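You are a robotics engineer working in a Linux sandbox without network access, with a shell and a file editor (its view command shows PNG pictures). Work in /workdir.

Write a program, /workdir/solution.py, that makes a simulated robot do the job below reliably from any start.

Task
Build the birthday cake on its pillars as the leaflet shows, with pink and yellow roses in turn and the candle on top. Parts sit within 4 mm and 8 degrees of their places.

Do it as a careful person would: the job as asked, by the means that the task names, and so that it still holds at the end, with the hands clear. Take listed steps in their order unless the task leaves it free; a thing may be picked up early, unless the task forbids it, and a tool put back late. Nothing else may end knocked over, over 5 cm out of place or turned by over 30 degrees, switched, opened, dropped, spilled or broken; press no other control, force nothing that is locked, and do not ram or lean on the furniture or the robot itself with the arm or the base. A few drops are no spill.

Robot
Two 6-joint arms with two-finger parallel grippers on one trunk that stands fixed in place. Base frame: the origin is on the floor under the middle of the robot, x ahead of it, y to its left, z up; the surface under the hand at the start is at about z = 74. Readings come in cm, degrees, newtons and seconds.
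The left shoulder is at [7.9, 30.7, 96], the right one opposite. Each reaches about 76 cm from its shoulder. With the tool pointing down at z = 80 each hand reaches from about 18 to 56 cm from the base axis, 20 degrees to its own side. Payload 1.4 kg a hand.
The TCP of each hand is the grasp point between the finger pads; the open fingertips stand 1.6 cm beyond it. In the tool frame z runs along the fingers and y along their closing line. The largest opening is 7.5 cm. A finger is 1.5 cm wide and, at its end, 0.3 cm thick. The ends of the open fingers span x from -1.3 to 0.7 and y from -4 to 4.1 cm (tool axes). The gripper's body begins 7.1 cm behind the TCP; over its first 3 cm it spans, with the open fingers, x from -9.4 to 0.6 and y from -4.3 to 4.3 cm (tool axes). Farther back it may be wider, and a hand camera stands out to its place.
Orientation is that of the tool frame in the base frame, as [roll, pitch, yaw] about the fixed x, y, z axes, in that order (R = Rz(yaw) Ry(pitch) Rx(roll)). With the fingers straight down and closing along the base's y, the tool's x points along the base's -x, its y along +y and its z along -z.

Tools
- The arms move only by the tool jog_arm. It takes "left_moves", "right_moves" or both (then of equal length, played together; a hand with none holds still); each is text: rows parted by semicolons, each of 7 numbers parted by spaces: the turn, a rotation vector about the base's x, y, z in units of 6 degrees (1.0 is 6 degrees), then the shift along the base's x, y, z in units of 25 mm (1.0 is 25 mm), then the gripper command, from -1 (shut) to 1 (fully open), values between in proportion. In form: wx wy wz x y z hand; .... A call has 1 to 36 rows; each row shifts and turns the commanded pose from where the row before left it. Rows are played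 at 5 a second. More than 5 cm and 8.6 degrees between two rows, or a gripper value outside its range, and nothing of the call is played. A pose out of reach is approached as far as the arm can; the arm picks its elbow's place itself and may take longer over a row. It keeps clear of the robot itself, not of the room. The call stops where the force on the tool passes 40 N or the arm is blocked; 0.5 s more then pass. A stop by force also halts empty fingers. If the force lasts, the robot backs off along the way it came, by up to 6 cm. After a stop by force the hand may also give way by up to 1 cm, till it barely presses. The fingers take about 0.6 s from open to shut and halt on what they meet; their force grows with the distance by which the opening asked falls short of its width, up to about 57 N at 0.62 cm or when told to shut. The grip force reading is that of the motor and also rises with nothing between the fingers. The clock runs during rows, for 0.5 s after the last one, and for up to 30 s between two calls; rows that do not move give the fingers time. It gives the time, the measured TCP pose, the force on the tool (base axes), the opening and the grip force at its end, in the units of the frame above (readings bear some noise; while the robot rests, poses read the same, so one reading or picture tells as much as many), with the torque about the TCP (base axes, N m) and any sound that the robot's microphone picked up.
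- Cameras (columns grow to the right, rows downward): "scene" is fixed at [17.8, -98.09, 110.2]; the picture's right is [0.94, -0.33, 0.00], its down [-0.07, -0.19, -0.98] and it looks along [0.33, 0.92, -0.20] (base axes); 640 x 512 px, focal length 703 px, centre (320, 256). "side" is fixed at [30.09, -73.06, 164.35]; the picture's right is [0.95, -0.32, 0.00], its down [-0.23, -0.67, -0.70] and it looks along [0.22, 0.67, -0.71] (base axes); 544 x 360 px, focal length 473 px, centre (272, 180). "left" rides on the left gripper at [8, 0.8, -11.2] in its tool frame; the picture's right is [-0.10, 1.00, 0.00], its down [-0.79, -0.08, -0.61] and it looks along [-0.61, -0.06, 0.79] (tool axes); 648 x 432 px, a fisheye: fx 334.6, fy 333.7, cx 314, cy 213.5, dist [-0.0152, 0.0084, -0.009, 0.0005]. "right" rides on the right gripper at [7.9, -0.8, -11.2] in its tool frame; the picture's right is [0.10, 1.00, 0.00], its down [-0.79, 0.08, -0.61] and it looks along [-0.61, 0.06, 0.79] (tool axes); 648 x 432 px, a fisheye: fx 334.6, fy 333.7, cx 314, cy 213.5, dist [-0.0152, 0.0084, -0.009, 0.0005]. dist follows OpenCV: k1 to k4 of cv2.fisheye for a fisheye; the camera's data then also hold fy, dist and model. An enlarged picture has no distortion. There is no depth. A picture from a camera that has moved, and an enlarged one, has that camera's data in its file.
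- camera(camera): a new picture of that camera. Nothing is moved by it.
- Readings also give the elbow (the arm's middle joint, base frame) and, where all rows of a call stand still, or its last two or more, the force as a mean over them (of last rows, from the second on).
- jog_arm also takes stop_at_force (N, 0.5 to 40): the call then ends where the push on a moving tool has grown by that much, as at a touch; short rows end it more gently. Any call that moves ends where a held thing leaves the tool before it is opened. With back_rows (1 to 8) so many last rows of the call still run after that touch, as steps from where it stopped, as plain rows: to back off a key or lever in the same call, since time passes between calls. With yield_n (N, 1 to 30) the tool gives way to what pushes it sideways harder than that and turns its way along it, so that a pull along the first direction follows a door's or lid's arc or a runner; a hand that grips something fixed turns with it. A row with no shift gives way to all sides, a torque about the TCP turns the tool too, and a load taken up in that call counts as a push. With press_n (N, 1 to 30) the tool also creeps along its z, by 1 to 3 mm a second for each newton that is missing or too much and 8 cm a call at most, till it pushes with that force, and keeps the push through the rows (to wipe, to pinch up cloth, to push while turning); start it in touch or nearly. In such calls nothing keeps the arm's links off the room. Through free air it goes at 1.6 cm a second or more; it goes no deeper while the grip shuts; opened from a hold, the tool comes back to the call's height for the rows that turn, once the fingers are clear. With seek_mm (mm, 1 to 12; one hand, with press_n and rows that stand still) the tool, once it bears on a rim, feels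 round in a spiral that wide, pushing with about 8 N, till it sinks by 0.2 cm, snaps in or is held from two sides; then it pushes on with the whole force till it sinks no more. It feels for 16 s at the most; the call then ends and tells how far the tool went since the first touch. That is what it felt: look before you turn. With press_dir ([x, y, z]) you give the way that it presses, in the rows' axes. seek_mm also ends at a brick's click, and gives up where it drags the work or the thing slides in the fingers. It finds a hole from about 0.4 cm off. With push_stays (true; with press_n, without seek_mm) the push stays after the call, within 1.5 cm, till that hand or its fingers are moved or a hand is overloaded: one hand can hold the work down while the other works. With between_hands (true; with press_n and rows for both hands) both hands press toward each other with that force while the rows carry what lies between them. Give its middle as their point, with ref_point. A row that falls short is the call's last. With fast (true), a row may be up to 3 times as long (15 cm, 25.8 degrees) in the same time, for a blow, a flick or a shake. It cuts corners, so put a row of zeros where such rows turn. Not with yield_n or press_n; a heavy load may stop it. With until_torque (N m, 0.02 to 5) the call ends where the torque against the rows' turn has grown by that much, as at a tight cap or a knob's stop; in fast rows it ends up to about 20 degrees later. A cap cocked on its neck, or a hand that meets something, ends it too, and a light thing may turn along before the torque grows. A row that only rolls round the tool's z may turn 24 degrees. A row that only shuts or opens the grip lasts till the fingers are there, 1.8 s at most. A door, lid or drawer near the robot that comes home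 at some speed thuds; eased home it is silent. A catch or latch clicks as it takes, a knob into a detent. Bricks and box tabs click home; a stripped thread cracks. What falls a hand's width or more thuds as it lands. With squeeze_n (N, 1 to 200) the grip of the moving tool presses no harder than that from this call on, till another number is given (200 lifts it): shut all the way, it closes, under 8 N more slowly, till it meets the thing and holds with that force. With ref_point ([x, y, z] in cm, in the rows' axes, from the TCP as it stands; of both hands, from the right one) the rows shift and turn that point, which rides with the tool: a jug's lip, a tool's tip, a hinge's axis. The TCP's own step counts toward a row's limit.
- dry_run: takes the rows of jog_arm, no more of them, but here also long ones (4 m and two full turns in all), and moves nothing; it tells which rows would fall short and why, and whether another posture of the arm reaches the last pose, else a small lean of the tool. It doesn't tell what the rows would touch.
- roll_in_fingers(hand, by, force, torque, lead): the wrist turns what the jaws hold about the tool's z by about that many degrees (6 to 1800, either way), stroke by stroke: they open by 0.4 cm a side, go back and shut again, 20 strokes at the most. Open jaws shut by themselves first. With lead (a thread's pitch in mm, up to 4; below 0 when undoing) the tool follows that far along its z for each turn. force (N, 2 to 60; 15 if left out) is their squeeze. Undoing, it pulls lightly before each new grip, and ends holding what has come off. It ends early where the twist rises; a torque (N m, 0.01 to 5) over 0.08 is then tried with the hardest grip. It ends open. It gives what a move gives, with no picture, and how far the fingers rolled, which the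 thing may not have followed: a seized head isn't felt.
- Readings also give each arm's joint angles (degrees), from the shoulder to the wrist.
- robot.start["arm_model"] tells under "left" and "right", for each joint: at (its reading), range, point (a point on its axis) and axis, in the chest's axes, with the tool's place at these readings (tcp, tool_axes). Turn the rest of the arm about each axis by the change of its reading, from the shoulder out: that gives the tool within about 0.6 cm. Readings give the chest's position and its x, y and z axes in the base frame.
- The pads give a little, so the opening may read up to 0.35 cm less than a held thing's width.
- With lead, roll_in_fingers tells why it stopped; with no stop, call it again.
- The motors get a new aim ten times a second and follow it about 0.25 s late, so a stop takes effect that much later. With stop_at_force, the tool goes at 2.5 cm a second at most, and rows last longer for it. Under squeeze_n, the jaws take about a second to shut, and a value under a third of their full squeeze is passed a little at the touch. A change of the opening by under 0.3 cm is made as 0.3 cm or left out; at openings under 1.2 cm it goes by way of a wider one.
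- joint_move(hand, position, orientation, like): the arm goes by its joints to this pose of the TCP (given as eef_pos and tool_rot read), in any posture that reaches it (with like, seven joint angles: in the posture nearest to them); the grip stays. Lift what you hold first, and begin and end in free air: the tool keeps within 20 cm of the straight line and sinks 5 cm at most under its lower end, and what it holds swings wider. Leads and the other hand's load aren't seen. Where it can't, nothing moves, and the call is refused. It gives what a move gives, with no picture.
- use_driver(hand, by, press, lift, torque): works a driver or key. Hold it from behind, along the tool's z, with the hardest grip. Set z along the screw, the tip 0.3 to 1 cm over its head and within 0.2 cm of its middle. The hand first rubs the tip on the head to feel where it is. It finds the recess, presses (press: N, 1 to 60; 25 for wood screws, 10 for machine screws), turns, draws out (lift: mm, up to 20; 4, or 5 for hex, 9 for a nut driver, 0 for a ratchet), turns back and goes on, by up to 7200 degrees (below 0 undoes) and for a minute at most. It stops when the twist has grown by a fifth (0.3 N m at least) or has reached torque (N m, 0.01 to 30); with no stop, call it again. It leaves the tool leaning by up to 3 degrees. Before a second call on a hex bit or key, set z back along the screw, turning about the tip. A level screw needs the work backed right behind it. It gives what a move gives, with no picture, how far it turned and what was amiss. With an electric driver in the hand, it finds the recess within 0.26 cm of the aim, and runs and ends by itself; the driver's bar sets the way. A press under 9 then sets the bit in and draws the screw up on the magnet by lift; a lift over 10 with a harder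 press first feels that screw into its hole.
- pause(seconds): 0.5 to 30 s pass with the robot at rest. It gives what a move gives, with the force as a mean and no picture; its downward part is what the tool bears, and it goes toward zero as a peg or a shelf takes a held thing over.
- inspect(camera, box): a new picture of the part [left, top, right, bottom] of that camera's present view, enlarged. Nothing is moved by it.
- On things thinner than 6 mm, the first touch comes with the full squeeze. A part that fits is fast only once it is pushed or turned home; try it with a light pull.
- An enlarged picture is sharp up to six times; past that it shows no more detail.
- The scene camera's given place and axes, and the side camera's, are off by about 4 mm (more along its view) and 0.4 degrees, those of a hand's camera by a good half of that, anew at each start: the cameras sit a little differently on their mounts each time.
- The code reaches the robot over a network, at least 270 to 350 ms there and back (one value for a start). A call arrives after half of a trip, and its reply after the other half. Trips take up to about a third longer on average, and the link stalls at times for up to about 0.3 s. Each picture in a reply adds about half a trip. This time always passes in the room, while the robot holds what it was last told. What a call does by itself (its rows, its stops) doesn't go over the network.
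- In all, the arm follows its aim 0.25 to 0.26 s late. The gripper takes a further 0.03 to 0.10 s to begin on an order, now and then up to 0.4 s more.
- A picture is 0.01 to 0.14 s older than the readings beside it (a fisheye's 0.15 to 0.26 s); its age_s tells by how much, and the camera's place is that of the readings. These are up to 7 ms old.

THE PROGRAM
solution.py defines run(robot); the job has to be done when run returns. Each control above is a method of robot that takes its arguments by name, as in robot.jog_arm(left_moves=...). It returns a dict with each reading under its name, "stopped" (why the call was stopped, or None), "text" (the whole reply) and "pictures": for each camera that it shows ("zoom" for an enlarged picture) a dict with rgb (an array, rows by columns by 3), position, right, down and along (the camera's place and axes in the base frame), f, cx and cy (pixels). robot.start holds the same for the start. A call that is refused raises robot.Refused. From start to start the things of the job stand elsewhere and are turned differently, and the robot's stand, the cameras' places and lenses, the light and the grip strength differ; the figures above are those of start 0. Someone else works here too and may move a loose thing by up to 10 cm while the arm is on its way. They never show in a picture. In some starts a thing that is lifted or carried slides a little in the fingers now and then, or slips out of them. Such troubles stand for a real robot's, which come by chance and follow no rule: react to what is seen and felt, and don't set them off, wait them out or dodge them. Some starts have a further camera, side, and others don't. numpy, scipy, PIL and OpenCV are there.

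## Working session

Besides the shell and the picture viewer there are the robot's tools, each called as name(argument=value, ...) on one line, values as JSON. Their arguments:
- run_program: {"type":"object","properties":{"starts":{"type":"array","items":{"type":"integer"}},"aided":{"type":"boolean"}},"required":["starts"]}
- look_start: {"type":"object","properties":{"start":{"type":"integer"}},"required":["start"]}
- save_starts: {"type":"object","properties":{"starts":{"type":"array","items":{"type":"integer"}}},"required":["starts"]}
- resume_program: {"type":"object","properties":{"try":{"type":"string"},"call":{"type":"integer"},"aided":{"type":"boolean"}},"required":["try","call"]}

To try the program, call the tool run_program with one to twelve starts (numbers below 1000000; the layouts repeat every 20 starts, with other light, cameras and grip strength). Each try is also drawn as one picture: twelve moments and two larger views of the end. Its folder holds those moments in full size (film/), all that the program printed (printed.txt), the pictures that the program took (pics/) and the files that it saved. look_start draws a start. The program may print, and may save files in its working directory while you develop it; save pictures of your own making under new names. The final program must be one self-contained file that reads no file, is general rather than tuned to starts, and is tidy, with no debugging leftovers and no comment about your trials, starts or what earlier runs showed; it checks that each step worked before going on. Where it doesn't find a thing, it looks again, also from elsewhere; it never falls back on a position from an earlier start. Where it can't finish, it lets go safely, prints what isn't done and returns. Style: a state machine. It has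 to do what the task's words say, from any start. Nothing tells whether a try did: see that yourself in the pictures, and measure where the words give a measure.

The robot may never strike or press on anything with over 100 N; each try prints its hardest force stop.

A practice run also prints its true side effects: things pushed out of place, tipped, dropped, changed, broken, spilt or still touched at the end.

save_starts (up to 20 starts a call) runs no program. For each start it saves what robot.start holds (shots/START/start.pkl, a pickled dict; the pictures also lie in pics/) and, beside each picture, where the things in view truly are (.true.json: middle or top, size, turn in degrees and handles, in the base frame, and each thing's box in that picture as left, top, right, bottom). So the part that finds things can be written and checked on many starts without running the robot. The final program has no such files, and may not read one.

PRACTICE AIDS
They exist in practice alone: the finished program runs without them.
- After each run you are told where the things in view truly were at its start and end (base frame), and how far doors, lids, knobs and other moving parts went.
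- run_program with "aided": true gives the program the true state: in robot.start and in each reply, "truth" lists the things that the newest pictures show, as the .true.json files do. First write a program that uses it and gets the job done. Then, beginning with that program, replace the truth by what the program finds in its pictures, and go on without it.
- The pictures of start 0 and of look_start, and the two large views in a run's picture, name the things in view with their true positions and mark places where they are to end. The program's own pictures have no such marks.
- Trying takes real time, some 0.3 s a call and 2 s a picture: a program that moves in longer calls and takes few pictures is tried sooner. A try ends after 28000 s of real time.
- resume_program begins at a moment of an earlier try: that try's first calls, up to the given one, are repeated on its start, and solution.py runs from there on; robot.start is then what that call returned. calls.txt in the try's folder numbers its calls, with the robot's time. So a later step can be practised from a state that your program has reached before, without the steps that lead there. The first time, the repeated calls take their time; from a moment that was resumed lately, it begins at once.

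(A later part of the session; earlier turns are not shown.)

run_program(starts=[10,0,3,6,13,14,15,16,17,18,19,30], aided=true)

```text
start 10: the program ran to its end; ended at 749 s after 466 calls; force stops 0; side effects: none; picture: runs/010_start10/film.png
truly, at the start (base frame, cm): cake pillar middle [65.3, 23.0, 80.4], turned -90.0 degrees; cake pillar middle [65.3, 29.0, 80.4], turned -90.0 degrees; cake pillar middle [65.3, -29.0, 80.4], turned -90.0 degrees; cake pillar middle [65.3, -23.0, 80.4], turned -90.0 degrees; pink sugar rose middle [45.3, 16.0, 76.8], turned -90.0 degrees; yellow sugar rose middle [45.3, 22.5, 76.8], turned -90.0 degrees; pink sugar rose middle [45.3, -22.5, 76.8], turned -90.0 degrees; yellow sugar rose middle [45.3, -16.0, 76.8], turned -90.0 degrees; pink sugar rose middle [45.3, 29.0, 76.8], turned -90.0 degrees; yellow sugar rose middle [45.3, -29.0, 76.8], turned -90.0 degrees; tier plate middle [55.3, 22.0, 77.5], turned -90.0 degrees; pink top tier middle [55.3, -19.0, 77.0], turned -90.0 degrees; blue candle middle [55.3, -29.0, 78.5], turned -90.0 degrees; iced cake middle [53.3, 0.0, 78.4], turned -90.0 degrees; blue work board middle [55.3, 0.0, 75.9], turned -90.0 degrees
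truly, at the end (base frame, cm): cake pillar middle [55.8, 2.4, 81.6], turned -106.0 degrees; cake pillar middle [50.9, 2.3, 81.6], turned -103.0 degrees; cake pillar middle [50.9, -2.4, 81.6], turned -79.0 degrees; cake pillar middle [55.7, -2.4, 81.6], turned -58.0 degrees; pink sugar rose middle [58.8, 3.1, 82.0], turned -67.0 degrees; yellow sugar rose middle [53.3, 6.3, 82.0], turned -134.0 degrees; pink sugar rose middle [53.3, -6.3, 82.0], turned -62.0 degrees; yellow sugar rose middle [58.8, -3.2, 82.0], turned -114.0 degrees; pink sugar rose middle [47.8, 3.2, 82.0], turned -100.0 degrees; yellow sugar rose middle [47.8, -3.2, 82.0], turned -77.0 degrees; tier plate middle [53.4, -0.1, 88.0], turned -90.0 degrees; pink top tier middle [53.4, -0.1, 89.1], turned -81.0 degrees; blue candle middle [53.4, -0.1, 93.1], turned -59.0 degrees; iced cake middle [53.3, 0.0, 78.4], turned -90.0 degrees; blue work board middle [55.3, 0.0, 75.9], turned -90.0 degrees
The cake is built.

start 0: the program ran to its end; ended at 752 s after 453 calls; force stops 0; side effects: none; picture: runs/010_start0/film.png
truly, at the start (base frame, cm): cake pillar middle [65.3, 23.0, 80.4], turned -90.0 degrees; cake pillar middle [65.3, 29.0, 80.4], turned -90.0 degrees; cake pillar middle [65.3, -29.0, 80.4], turned -90.0 degrees; cake pillar middle [65.3, -23.0, 80.4], turned -90.0 degrees; pink sugar rose middle [45.3, 16.0, 76.8], turned -90.0 degrees; yellow sugar rose middle [45.3, 22.5, 76.8], turned -90.0 degrees; pink sugar rose middle [45.3, -22.5, 76.8], turned -90.0 degrees; yellow sugar rose middle [45.3, -16.0, 76.8], turned -90.0 degrees; pink sugar rose middle [45.3, 29.0, 76.8], turned -90.0 degrees; yellow sugar rose middle [45.3, -29.0, 76.8], turned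 -90.0 degrees; tier plate middle [55.3, 22.0, 77.5], turned -90.0 degrees; pink top tier middle [55.3, -19.0, 77.0], turned -90.0 degrees; blue candle middle [55.3, -29.0, 78.5], turned -90.0 degrees
truly, at the end (base frame, cm): cake pillar middle [55.7, 2.4, 81.6], turned -117.0 degrees; cake pillar middle [50.9, 2.4, 81.6], turned -110.0 degrees; cake pillar middle [50.9, -2.4, 81.6], turned -86.0 degrees; cake pillar middle [55.7, -2.4, 81.6], turned -54.0 degrees; pink sugar rose middle [58.8, 3.1, 82.0], turned -72.0 degrees; yellow sugar rose middle [53.3, 6.2, 82.0], turned -125.0 degrees; pink sugar rose middle [53.3, -6.4, 82.0], turned -66.0 degrees; yellow sugar rose middle [58.7, -3.1, 82.0], turned -114.0 degrees; pink sugar rose middle [47.9, 3.2, 82.0], turned -106.0 degrees; yellow sugar rose middle [47.8, -3.2, 82.0], turned -77.0 degrees; tier plate middle [53.4, 0.0, 88.0], turned -90.0 degrees; pink top tier middle [53.5, 0.0, 89.1], turned -79.0 degrees; blue candle middle [53.5, 0.0, 93.1], turned -61.0 degrees; iced cake middle [53.3, 0.0, 78.4], turned -90.0 degrees; blue work board middle [55.3, 0.0, 75.9], turned -90.0 degrees
grip: the fingers missed the pillar
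survey: the right hand did not get to its place
The cake is built.

start 3: the program ran to its end; ended at 739 s after 455 calls; force stops 0; side effects: none; picture: runs/010_start3/film.png
truly, at the start (base frame, cm): cake pillar middle [65.3, 23.0, 80.4], turned -90.0 degrees; cake pillar middle [65.3, 29.0, 80.4], turned -90.0 degrees; cake pillar middle [65.3, -29.0, 80.4], turned -90.0 degrees; cake pillar middle [65.3, -23.0, 80.4], turned -90.0 degrees; pink sugar rose middle [45.3, 16.0, 76.8], turned -90.0 degrees; yellow sugar rose middle [45.3, 22.5, 76.8], turned -90.0 degrees; pink sugar rose middle [45.3, -22.5, 76.8], turned -90.0 degrees; yellow sugar rose middle [45.3, -16.0, 76.8], turned -90.0 degrees; pink sugar rose middle [45.3, 29.0, 76.8], turned -90.0 degrees; yellow sugar rose middle [45.3, -29.0, 76.8], turned -90.0 degrees; tier plate middle [55.3, 22.0, 77.5], turned -90.0 degrees; pink top tier middle [55.3, -19.0, 77.0], turned -90.0 degrees; blue candle middle [55.3, -29.0, 78.5], turned -90.0 degrees; iced cake middle [53.3, 0.0, 78.4], turned -90.0 degrees; blue work board middle [55.3, 0.0, 75.9], turned -90.0 degrees
truly, at the end (base frame, cm): cake pillar middle [55.7, 2.4, 81.6], turned -126.0 degrees; cake pillar middle [50.9, 2.4, 81.6], turned -99.0 degrees; cake pillar middle [50.9, -2.4, 81.6], turned -74.0 degrees; cake pillar middle [55.7, -2.4, 81.6], turned -70.0 degrees; pink sugar rose middle [58.8, 3.1, 82.0], turned -67.0 degrees; yellow sugar rose middle [53.3, 6.2, 82.0], turned -128.0 degrees; pink sugar rose middle [53.3, -6.3, 82.0], turned -58.0 degrees; yellow sugar rose middle [58.8, -3.2, 82.0], turned -112.0 degrees; pink sugar rose middle [47.9, 3.1, 82.0], turned -105.0 degrees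; yellow sugar rose middle [47.9, -3.2, 82.0], turned -82.0 degrees; tier plate middle [53.4, -0.1, 88.0], turned -89.0 degrees; pink top tier middle [53.4, -0.1, 89.1], turned -86.0 degrees; blue candle middle [53.3, -0.1, 93.1], turned -62.0 degrees; iced cake middle [53.3, 0.0, 78.4], turned -90.0 degrees; blue work board middle [55.3, 0.0, 75.9], turned -90.0 degrees
The cake is built.

start 6: the program ran to its end; ended at 968 s after 571 calls; force stops 0; side effects: none; picture: runs/010_start6/film.png
truly, at the start (base frame, cm): cake pillar middle [65.3, 23.0, 80.4], turned -90.0 degrees; cake pillar middle [65.3, 29.0, 80.4], turned -90.0 degrees; cake pillar middle [65.3, -29.0, 80.4], turned -90.0 degrees; cake pillar middle [65.3, -23.0, 80.4], turned -90.0 degrees; pink sugar rose middle [45.3, 16.0, 76.8], turned -90.0 degrees; yellow sugar rose middle [45.3, 22.5, 76.8], turned -90.0 degrees; pink sugar rose middle [45.3, -22.5, 76.8], turned -90.0 degrees; yellow sugar rose middle [45.3, -16.0, 76.8], turned -90.0 degrees; pink sugar rose middle [45.3, 29.0, 76.8], turned -90.0 degrees; yellow sugar rose middle [45.3, -29.0, 76.8], turned -90.0 degrees; tier plate middle [55.3, 22.0, 77.5], turned -90.0 degrees; pink top tier middle [55.3, -19.0, 77.0], turned -90.0 degrees; blue candle middle [55.3, -29.0, 78.5], turned -90.0 degrees; iced cake middle [53.3, 0.0, 78.4], turned -90.0 degrees; blue work board middle [55.3, 0.0, 75.9], turned -90.0 degrees
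truly, at the end (base frame, cm): cake pillar middle [55.7, 2.3, 81.6], turned -122.0 degrees; cake pillar middle [50.9, 2.3, 81.6], turned -111.0 degrees; cake pillar middle [50.9, -2.4, 81.6], turned -83.0 degrees; cake pillar middle [55.7, -2.4, 81.6], turned -58.0 degrees; pink sugar rose middle [58.7, 3.1, 82.0], turned -71.0 degrees; yellow sugar rose middle [53.4, 6.2, 82.0], turned -123.0 degrees; pink sugar rose middle [53.3, -6.3, 82.0], turned -52.0 degrees; yellow sugar rose middle [58.8, -3.2, 82.0], turned -118.0 degrees; pink sugar rose middle [47.8, 3.1, 82.0], turned -106.0 degrees; yellow sugar rose middle [47.9, -3.2, 82.0], turned -80.0 degrees; tier plate middle [53.4, 0.0, 88.0], turned -90.0 degrees; pink top tier middle [53.3, 0.0, 89.1], turned -87.0 degrees; blue candle middle [53.4, 0.0, 93.1], turned -59.0 degrees; iced cake middle [53.3, 0.0, 78.4], turned -90.0 degrees; blue work board middle [55.3, 0.0, 75.9], turned -90.0 degrees
align: the pink rose does not settle over its place
carry: the left hand did not get to its place
carry: the left hand did not get to its place
carry: the left hand did not get to its place
carry: the left hand did not get to its place
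carry: the left hand did not get to its place
The cake is built.

start 13: the program ran to its end; ended at 734 s after 444 calls; force stops 0; side effects: none; picture: runs/010_start13/film.png
truly, at the start (base frame, cm): cake pillar middle [65.3, 23.0, 80.4], turned -90.0 degrees; cake pillar middle [65.3, 29.0, 80.4], turned -90.0 degrees; cake pillar middle [65.3, -29.0, 80.4], turned -90.0 degrees; cake pillar middle [65.3, -23.0, 80.4], turned -90.0 degrees; pink sugar rose middle [45.3, 16.0, 76.8], turned -90.0 degrees; yellow sugar rose middle [45.3, 22.5, 76.8], turned -90.0 degrees; pink sugar rose middle [45.3, -22.5, 76.8], turned -90.0 degrees; yellow sugar rose middle [45.3, -16.0, 76.8], turned -90.0 degrees; pink sugar rose middle [45.3, 29.0, 76.8], turned -90.0 degrees; yellow sugar rose middle [45.3, -29.0, 76.8], turned -90.0 degrees; tier plate middle [55.3, 22.0, 77.5], turned -90.0 degrees; pink top tier middle [55.3, -19.0, 77.0], turned -90.0 degrees; blue candle middle [55.3, -29.0, 78.5], turned -90.0 degrees; iced cake middle [53.3, 0.0, 78.4], turned -90.0 degrees; blue work board middle [55.3, 0.0, 75.9], turned -90.0 degrees
truly, at the end (base frame, cm): cake pillar middle [55.7, 2.3, 81.6], turned -118.0 degrees; cake pillar middle [50.9, 2.4, 81.6], turned -110.0 degrees; cake pillar middle [51.0, -2.4, 81.6], turned -72.0 degrees; cake pillar middle [55.7, -2.4, 81.6], turned -57.0 degrees; pink sugar rose middle [58.8, 3.2, 82.0], turned -69.0 degrees; yellow sugar rose middle [53.3, 6.2, 82.0], turned -126.0 degrees; pink sugar rose middle [53.3, -6.3, 82.0], turned -62.0 degrees; yellow sugar rose middle [58.7, -3.1, 82.0], turned -115.0 degrees; pink sugar rose middle [47.8, 3.1, 82.0], turned -102.0 degrees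; yellow sugar rose middle [47.8, -3.2, 82.0], turned -76.0 degrees; tier plate middle [53.3, 0.0, 88.0], turned -90.0 degrees; pink top tier middle [53.3, 0.0, 89.1], turned -81.0 degrees; blue candle middle [53.3, 0.0, 93.1], turned -58.0 degrees; iced cake middle [53.3, 0.0, 78.4], turned -90.0 degrees; blue work board middle [55.3, 0.0, 75.9], turned -90.0 degrees
The cake is built.

start 14: the program ran to its end; ended at 733 s after 444 calls; force stops 0; side effects: none; picture: runs/010_start14/film.png
truly, at the start (base frame, cm): cake pillar middle [65.3, 23.0, 80.4], turned -90.0 degrees; cake pillar middle [65.3, 29.0, 80.4], turned -90.0 degrees; cake pillar middle [65.3, -29.0, 80.4], turned -90.0 degrees; cake pillar middle [65.3, -23.0, 80.4], turned -90.0 degrees; pink sugar rose middle [45.3, 16.0, 76.8], turned -90.0 degrees; yellow sugar rose middle [45.3, 22.5, 76.8], turned -90.0 degrees; pink sugar rose middle [45.3, -22.5, 76.8], turned -90.0 degrees; yellow sugar rose middle [45.3, -16.0, 76.8], turned -90.0 degrees; pink sugar rose middle [45.3, 29.0, 76.8], turned -90.0 degrees; yellow sugar rose middle [45.3, -29.0, 76.8], turned -90.0 degrees; tier plate middle [55.3, 22.0, 77.5], turned -90.0 degrees; pink top tier middle [55.3, -19.0, 77.0], turned -90.0 degrees; blue candle middle [55.3, -29.0, 78.5], turned -90.0 degrees
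truly, at the end (base frame, cm): cake pillar middle [55.7, 2.4, 81.6], turned -110.0 degrees; cake pillar middle [50.9, 2.4, 81.6], turned -110.0 degrees; cake pillar middle [50.9, -2.4, 81.6], turned -66.0 degrees; cake pillar middle [55.7, -2.4, 81.6], turned -60.0 degrees; pink sugar rose middle [58.8, 3.1, 82.0], turned -70.0 degrees; yellow sugar rose middle [53.4, 6.3, 82.0], turned -123.0 degrees; pink sugar rose middle [53.3, -6.3, 82.0], turned -61.0 degrees; yellow sugar rose middle [58.8, -3.1, 82.0], turned -114.0 degrees; pink sugar rose middle [47.9, 3.2, 82.0], turned -103.0 degrees; yellow sugar rose middle [47.9, -3.2, 82.0], turned -83.0 degrees; tier plate middle [53.4, -0.1, 88.0], turned -90.0 degrees; pink top tier middle [53.5, -0.1, 89.1], turned -84.0 degrees; blue candle middle [53.5, -0.1, 93.1], turned -61.0 degrees; iced cake middle [53.3, 0.0, 78.4], turned -90.0 degrees; blue work board middle [55.3, 0.0, 75.9], turned -90.0 degrees
The cake is built.

start 15: the program ran to its end; ended at 745 s after 428 calls; force stops 0; side effects: none; picture: runs/010_start15/film.png
truly, at the start (base frame, cm): cake pillar middle [65.3, 23.0, 80.4], turned -90.0 degrees; cake pillar middle [65.3, 29.0, 80.4], turned -90.0 degrees; cake pillar middle [65.3, -29.0, 80.4], turned -90.0 degrees; cake pillar middle [65.3, -23.0, 80.4], turned -90.0 degrees; pink sugar rose middle [45.3, 16.0, 76.8], turned -90.0 degrees; yellow sugar rose middle [45.3, 22.5, 76.8], turned -90.0 degrees; pink sugar rose middle [45.3, -22.5, 76.8], turned -90.0 degrees; yellow sugar rose middle [45.3, -16.0, 76.8], turned -90.0 degrees; pink sugar rose middle [45.3, 29.0, 76.8], turned -90.0 degrees; yellow sugar rose middle [45.3, -29.0, 76.8],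 turned -90.0 degrees; tier plate middle [55.3, 22.0, 77.5], turned -90.0 degrees; pink top tier middle [55.3, -19.0, 77.0], turned -90.0 degrees; blue candle middle [55.3, -29.0, 78.5], turned -90.0 degrees; iced cake middle [53.3, 0.0, 78.4], turned -90.0 degrees; blue work board middle [55.3, 0.0, 75.9], turned -90.0 degrees
truly, at the end (base frame, cm): cake pillar middle [55.7, 2.4, 81.6], turned -117.0 degrees; cake pillar middle [50.9, 2.4, 81.6], turned -110.0 degrees; cake pillar middle [50.9, -2.4, 81.6], turned -71.0 degrees; cake pillar middle [55.7, -2.4, 81.6], turned -52.0 degrees; pink sugar rose middle [58.8, 3.1, 82.0], turned -69.0 degrees; yellow sugar rose middle [53.3, 6.2, 82.0], turned -125.0 degrees; pink sugar rose middle [53.3, -6.3, 82.0], turned -57.0 degrees; yellow sugar rose middle [58.8, -3.2, 82.0], turned -109.0 degrees; pink sugar rose middle [47.9, 3.2, 82.0], turned -103.0 degrees; yellow sugar rose middle [47.9, -3.2, 82.0], turned -77.0 degrees; tier plate middle [53.4, 0.0, 88.0], turned -90.0 degrees; pink top tier middle [53.5, 0.0, 89.1], turned -68.0 degrees; blue candle middle [53.5, 0.0, 93.1], turned -56.0 degrees; iced cake middle [53.3, 0.0, 78.4], turned -90.0 degrees; blue work board middle [55.3, 0.0, 75.9], turned -90.0 degrees
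The cake is built.

start 16: the program ran to its end; ended at 781 s after 481 calls; force stops 0; side effects: none; picture: runs/010_start16/film.png
truly, at the start (base frame, cm): cake pillar middle [65.3, 23.0, 80.4], turned -90.0 degrees; cake pillar middle [65.3, 29.0, 80.4], turned -90.0 degrees; cake pillar middle [65.3, -29.0, 80.4], turned -90.0 degrees; cake pillar middle [65.3, -23.0, 80.4], turned -90.0 degrees; pink sugar rose middle [45.3, 16.0, 76.8], turned -90.0 degrees; yellow sugar rose middle [45.3, 22.5, 76.8], turned -90.0 degrees; pink sugar rose middle [45.3, -22.5, 76.8], turned -90.0 degrees; yellow sugar rose middle [45.3, -16.0, 76.8], turned -90.0 degrees; pink sugar rose middle [45.3, 29.0, 76.8], turned -90.0 degrees; yellow sugar rose middle [45.3, -29.0, 76.8], turned -90.0 degrees; tier plate middle [55.3, 22.0, 77.5], turned -90.0 degrees; pink top tier middle [55.3, -19.0, 77.0], turned -90.0 degrees; blue candle middle [55.3, -29.0, 78.5], turned -90.0 degrees; iced cake middle [53.3, 0.0, 78.4], turned -90.0 degrees; blue work board middle [55.3, 0.0, 75.9], turned -90.0 degrees
truly, at the end (base frame, cm): cake pillar middle [55.7, 2.4, 81.6], turned -123.0 degrees; cake pillar middle [50.9, 2.4, 81.6], turned -110.0 degrees; cake pillar middle [50.9, -2.4, 81.6], turned -74.0 degrees; cake pillar middle [55.7, -2.4, 81.6], turned -70.0 degrees; pink sugar rose middle [58.8, 3.2, 82.0], turned -66.0 degrees; yellow sugar rose middle [53.3, 6.2, 82.0], turned -128.0 degrees; pink sugar rose middle [53.3, -6.3, 82.0], turned -60.0 degrees; yellow sugar rose middle [58.7, -3.2, 82.0], turned -117.0 degrees; pink sugar rose middle [47.9, 3.1, 82.0], turned -105.0 degrees; yellow sugar rose middle [47.8, -3.1, 82.0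], turned -82.0 degrees; tier plate middle [53.4, -0.1, 88.0], turned -90.0 degrees; pink top tier middle [53.4, -0.1, 89.1], turned -99.0 degrees; blue candle middle [53.5, -0.2, 93.1], turned -59.0 degrees; iced cake middle [53.3, 0.0, 78.4], turned -90.0 degrees; blue work board middle [55.3, 0.0, 75.9], turned -90.0 degrees
approach: the top tier is not where it was
The cake is built.

start 17: the program ran to its end; ended at 805 s after 485 calls; force stops 0; side effects: none; picture: runs/010_start17/film.png
truly, at the start (base frame, cm): cake pillar middle [65.3, 23.0, 80.4], turned -90.0 degrees; cake pillar middle [65.3, 29.0, 80.4], turned -90.0 degrees; cake pillar middle [65.3, -29.0, 80.4], turned -90.0 degrees; cake pillar middle [65.3, -23.0, 80.4], turned -90.0 degrees; pink sugar rose middle [45.3, 16.0, 76.8], turned -90.0 degrees; yellow sugar rose middle [45.3, 22.5, 76.8], turned -90.0 degrees; pink sugar rose middle [45.3, -22.5, 76.8], turned -90.0 degrees; yellow sugar rose middle [45.3, -16.0, 76.8], turned -90.0 degrees; pink sugar rose middle [45.3, 29.0, 76.8], turned -90.0 degrees; yellow sugar rose middle [45.3, -29.0, 76.8], turned -90.0 degrees; tier plate middle [55.3, 22.0, 77.5], turned -90.0 degrees; pink top tier middle [55.3, -19.0, 77.0], turned -90.0 degrees; blue candle middle [55.3, -29.0, 78.5], turned -90.0 degrees; iced cake middle [53.3, 0.0, 78.4], turned -90.0 degrees; blue work board middle [55.3, 0.0, 75.9], turned -90.0 degrees
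truly, at the end (base frame, cm): cake pillar middle [55.7, 2.4, 81.6], turned -118.0 degrees; cake pillar middle [50.9, 2.3, 81.6], turned -105.0 degrees; cake pillar middle [50.9, -2.4, 81.6], turned -71.0 degrees; cake pillar middle [55.7, -2.4, 81.6], turned -55.0 degrees; pink sugar rose middle [58.8, 3.1, 82.0], turned -67.0 degrees; yellow sugar rose middle [53.3, 6.2, 82.0], turned -130.0 degrees; pink sugar rose middle [53.4, -6.4, 82.0], turned -57.0 degrees; yellow sugar rose middle [58.7, -3.2, 82.0], turned -114.0 degrees; pink sugar rose middle [47.8, 3.1, 82.0], turned -98.0 degrees; yellow sugar rose middle [47.8, -3.2, 82.0], turned -77.0 degrees; tier plate middle [53.4, -0.1, 88.0], turned -90.0 degrees; pink top tier middle [53.4, -0.1, 89.1], turned -70.0 degrees; blue candle middle [53.5, -0.1, 93.1], turned -56.0 degrees; iced cake middle [53.3, 0.0, 78.4], turned -90.0 degrees; blue work board middle [55.3, 0.0, 75.9], turned -90.0 degrees
carry: the right arm stopped: stopped in row 5 (right hand): the held thing left the tool; the commanded pose is now the measured one
survey: the top tier is not seen in the fingers
The cake is built.

start 18: the program ran to its end; ended at 753 s after 459 calls; force stops 0; side effects: none; picture: runs/010_start18/film.png
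truly, at the start (base frame, cm): cake pillar middle [65.3, 23.0, 80.4], turned -90.0 degrees; cake pillar middle [65.3, 29.0, 80.4], turned -90.0 degrees; cake pillar middle [65.3, -29.0, 80.4], turned -90.0 degrees; cake pillar middle [65.3, -23.0, 80.4], turned -90.0 degrees; pink sugar rose middle [45.3, 16.0, 76.8], turned -90.0 degrees; yellow sugar rose middle [45.3, 22.5, 76.8], turned -90.0 degrees; pink sugar rose middle [45.3, -22.5, 76.8], turned -90.0 degrees; yellow sugar rose middle [45.3, -16.0, 76.8], turned -90.0 degrees; pink sugar rose middle [45.3, 29.0, 76.8], turned -90.0 degrees; yellow sugar rose middle [45.3, -29.0, 76.8], turned -90.0 degrees; tier plate middle [55.3, 22.0, 77.5], turned -90.0 degrees; pink top tier middle [55.3, -19.0, 77.0], turned -90.0 degrees; blue candle middle [55.3, -29.0, 78.5], turned -90.0 degrees
truly, at the end (base frame, cm): cake pillar middle [55.7, 2.4, 81.6], turned -118.0 degrees; cake pillar middle [50.9, 2.4, 81.6], turned -110.0 degrees; cake pillar middle [50.9, -2.4, 81.6], turned -71.0 degrees; cake pillar middle [55.7, -2.4, 81.6], turned -53.0 degrees; pink sugar rose middle [58.7, 3.1, 82.0], turned -70.0 degrees; yellow sugar rose middle [53.3, 6.2, 82.0], turned -125.0 degrees; pink sugar rose middle [53.3, -6.3, 82.0], turned -65.0 degrees; yellow sugar rose middle [58.8, -3.2, 82.0], turned -114.0 degrees; pink sugar rose middle [47.8, 3.1, 82.0], turned -103.0 degrees; yellow sugar rose middle [47.9, -3.2, 82.0], turned -74.0 degrees; tier plate middle [53.4, -0.1, 88.0], turned -90.0 degrees; pink top tier middle [53.4, -0.1, 89.1], turned -72.0 degrees; blue candle middle [53.4, -0.2, 93.1], turned -58.0 degrees; iced cake middle [53.3, 0.0, 78.4], turned -90.0 degrees; blue work board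 middle [55.3, 0.0, 75.9], turned -90.0 degrees
carry: the right arm stopped: stopped in row 5 (right hand): the held thing left the tool; the commanded pose is now the measured one
survey: the top tier is not seen in the fingers
The cake is built.

start 19: the program ran to its end; ended at 845 s after 505 calls; force stops 0; side effects: none; picture: runs/010_start19/film.png
truly, at the start (base frame, cm): cake pillar middle [65.3, 23.0, 80.4], turned -90.0 degrees; cake pillar middle [65.3, 29.0, 80.4], turned -90.0 degrees; cake pillar middle [65.3, -29.0, 80.4], turned -90.0 degrees; cake pillar middle [65.3, -23.0, 80.4], turned -90.0 degrees; pink sugar rose middle [45.3, 16.0, 76.8], turned -90.0 degrees; yellow sugar rose middle [45.3, 22.5, 76.8], turned -90.0 degrees; pink sugar rose middle [45.3, -22.5, 76.8], turned -90.0 degrees; yellow sugar rose middle [45.3, -16.0, 76.8], turned -90.0 degrees; pink sugar rose middle [45.3, 29.0, 76.8], turned -90.0 degrees; yellow sugar rose middle [45.3, -29.0, 76.8], turned -90.0 degrees; tier plate middle [55.3, 22.0, 77.5], turned -90.0 degrees; pink top tier middle [55.3, -19.0, 77.0], turned -90.0 degrees; blue candle middle [55.3, -29.0, 78.5], turned -90.0 degrees; iced cake middle [53.3, 0.0, 78.4], turned -90.0 degrees; blue work board middle [55.3, 0.0, 75.9], turned -90.0 degrees
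truly, at the end (base frame, cm): cake pillar middle [50.8, 2.5, 81.6], turned -120.0 degrees; cake pillar middle [55.6, 2.6, 81.6], turned -118.0 degrees; cake pillar middle [50.8, -2.3, 81.6], turned -71.0 degrees; cake pillar middle [55.6, -2.2, 81.6], turned -58.0 degrees; pink sugar rose middle [58.6, 3.3, 82.0], turned -66.0 degrees; yellow sugar rose middle [53.1, 6.4, 82.0], turned -126.0 degrees; pink sugar rose middle [53.3, -6.1, 82.0], turned -62.0 degrees; yellow sugar rose middle [58.6, -2.9, 82.0], turned -115.0 degrees; pink sugar rose middle [47.8, 3.2, 82.0], turned -103.0 degrees; yellow sugar rose middle [47.7, -3.0, 82.0], turned -77.0 degrees; tier plate middle [53.3, 0.2, 88.0], turned -90.0 degrees; pink top tier middle [53.2, 0.2, 89.1], turned -70.0 degrees; blue candle middle [53.2, 0.2, 93.1], turned -60.0 degrees; iced cake middle [53.2, 0.2, 78.4], turned -90.0 degrees; blue work board middle [55.2, 0.2, 75.9], turned -90.0 degrees
approach: the left hand met something
approach: the pillar is not where it was
The cake is built.

start 30: the program ran to its end; ended at 795 s after 492 calls; force stops 0; side effects: none; picture: runs/010_start30/film.png
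truly, at the start (base frame, cm): cake pillar middle [65.3, 23.0, 80.4], turned -90.0 degrees; cake pillar middle [65.3, 29.0, 80.4], turned -90.0 degrees; cake pillar middle [65.3, -29.0, 80.4], turned -90.0 degrees; cake pillar middle [65.3, -23.0, 80.4], turned -90.0 degrees; pink sugar rose middle [45.3, 16.0, 76.8], turned -90.0 degrees; yellow sugar rose middle [45.3, 22.5, 76.8], turned -90.0 degrees; pink sugar rose middle [45.3, -22.5, 76.8], turned -90.0 degrees; yellow sugar rose middle [45.3, -16.0, 76.8], turned -90.0 degrees; pink sugar rose middle [45.3, 29.0, 76.8], turned -90.0 degrees; yellow sugar rose middle [45.3, -29.0, 76.8], turned -90.0 degrees; tier plate middle [55.3, 22.0, 77.5], turned -90.0 degrees; pink top tier middle [55.3, -19.0, 77.0], turned -90.0 degrees; blue candle middle [55.3, -29.0, 78.5], turned -90.0 degrees
truly, at the end (base frame, cm): cake pillar middle [55.7, 2.4, 81.6], turned -116.0 degrees; cake pillar middle [50.9, 2.4, 81.6], turned -104.0 degrees; cake pillar middle [50.9, -2.4, 81.6], turned -80.0 degrees; cake pillar middle [55.7, -2.4, 81.6], turned -58.0 degrees; pink sugar rose middle [58.8, 3.1, 82.0], turned -67.0 degrees; yellow sugar rose middle [53.3, 6.3, 82.0], turned -130.0 degrees; pink sugar rose middle [53.3, -6.3, 82.0], turned -62.0 degrees; yellow sugar rose middle [58.7, -3.2, 82.0], turned -113.0 degrees; pink sugar rose middle [47.8, 3.1, 82.0], turned -99.0 degrees; yellow sugar rose middle [47.9, -3.2, 82.0], turned -77.0 degrees; tier plate middle [53.4, -0.1, 88.0], turned -90.0 degrees; pink top tier middle [53.4, -0.1, 89.1], turned -71.0 degrees; blue candle middle [53.4, -0.1, 93.1], turned -60.0 degrees; iced cake middle [53.3, 0.0, 78.4], turned -90.0 degrees; blue work board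 middle [55.3, 0.0, 75.9], turned -90.0 degrees
The cake is built.
```

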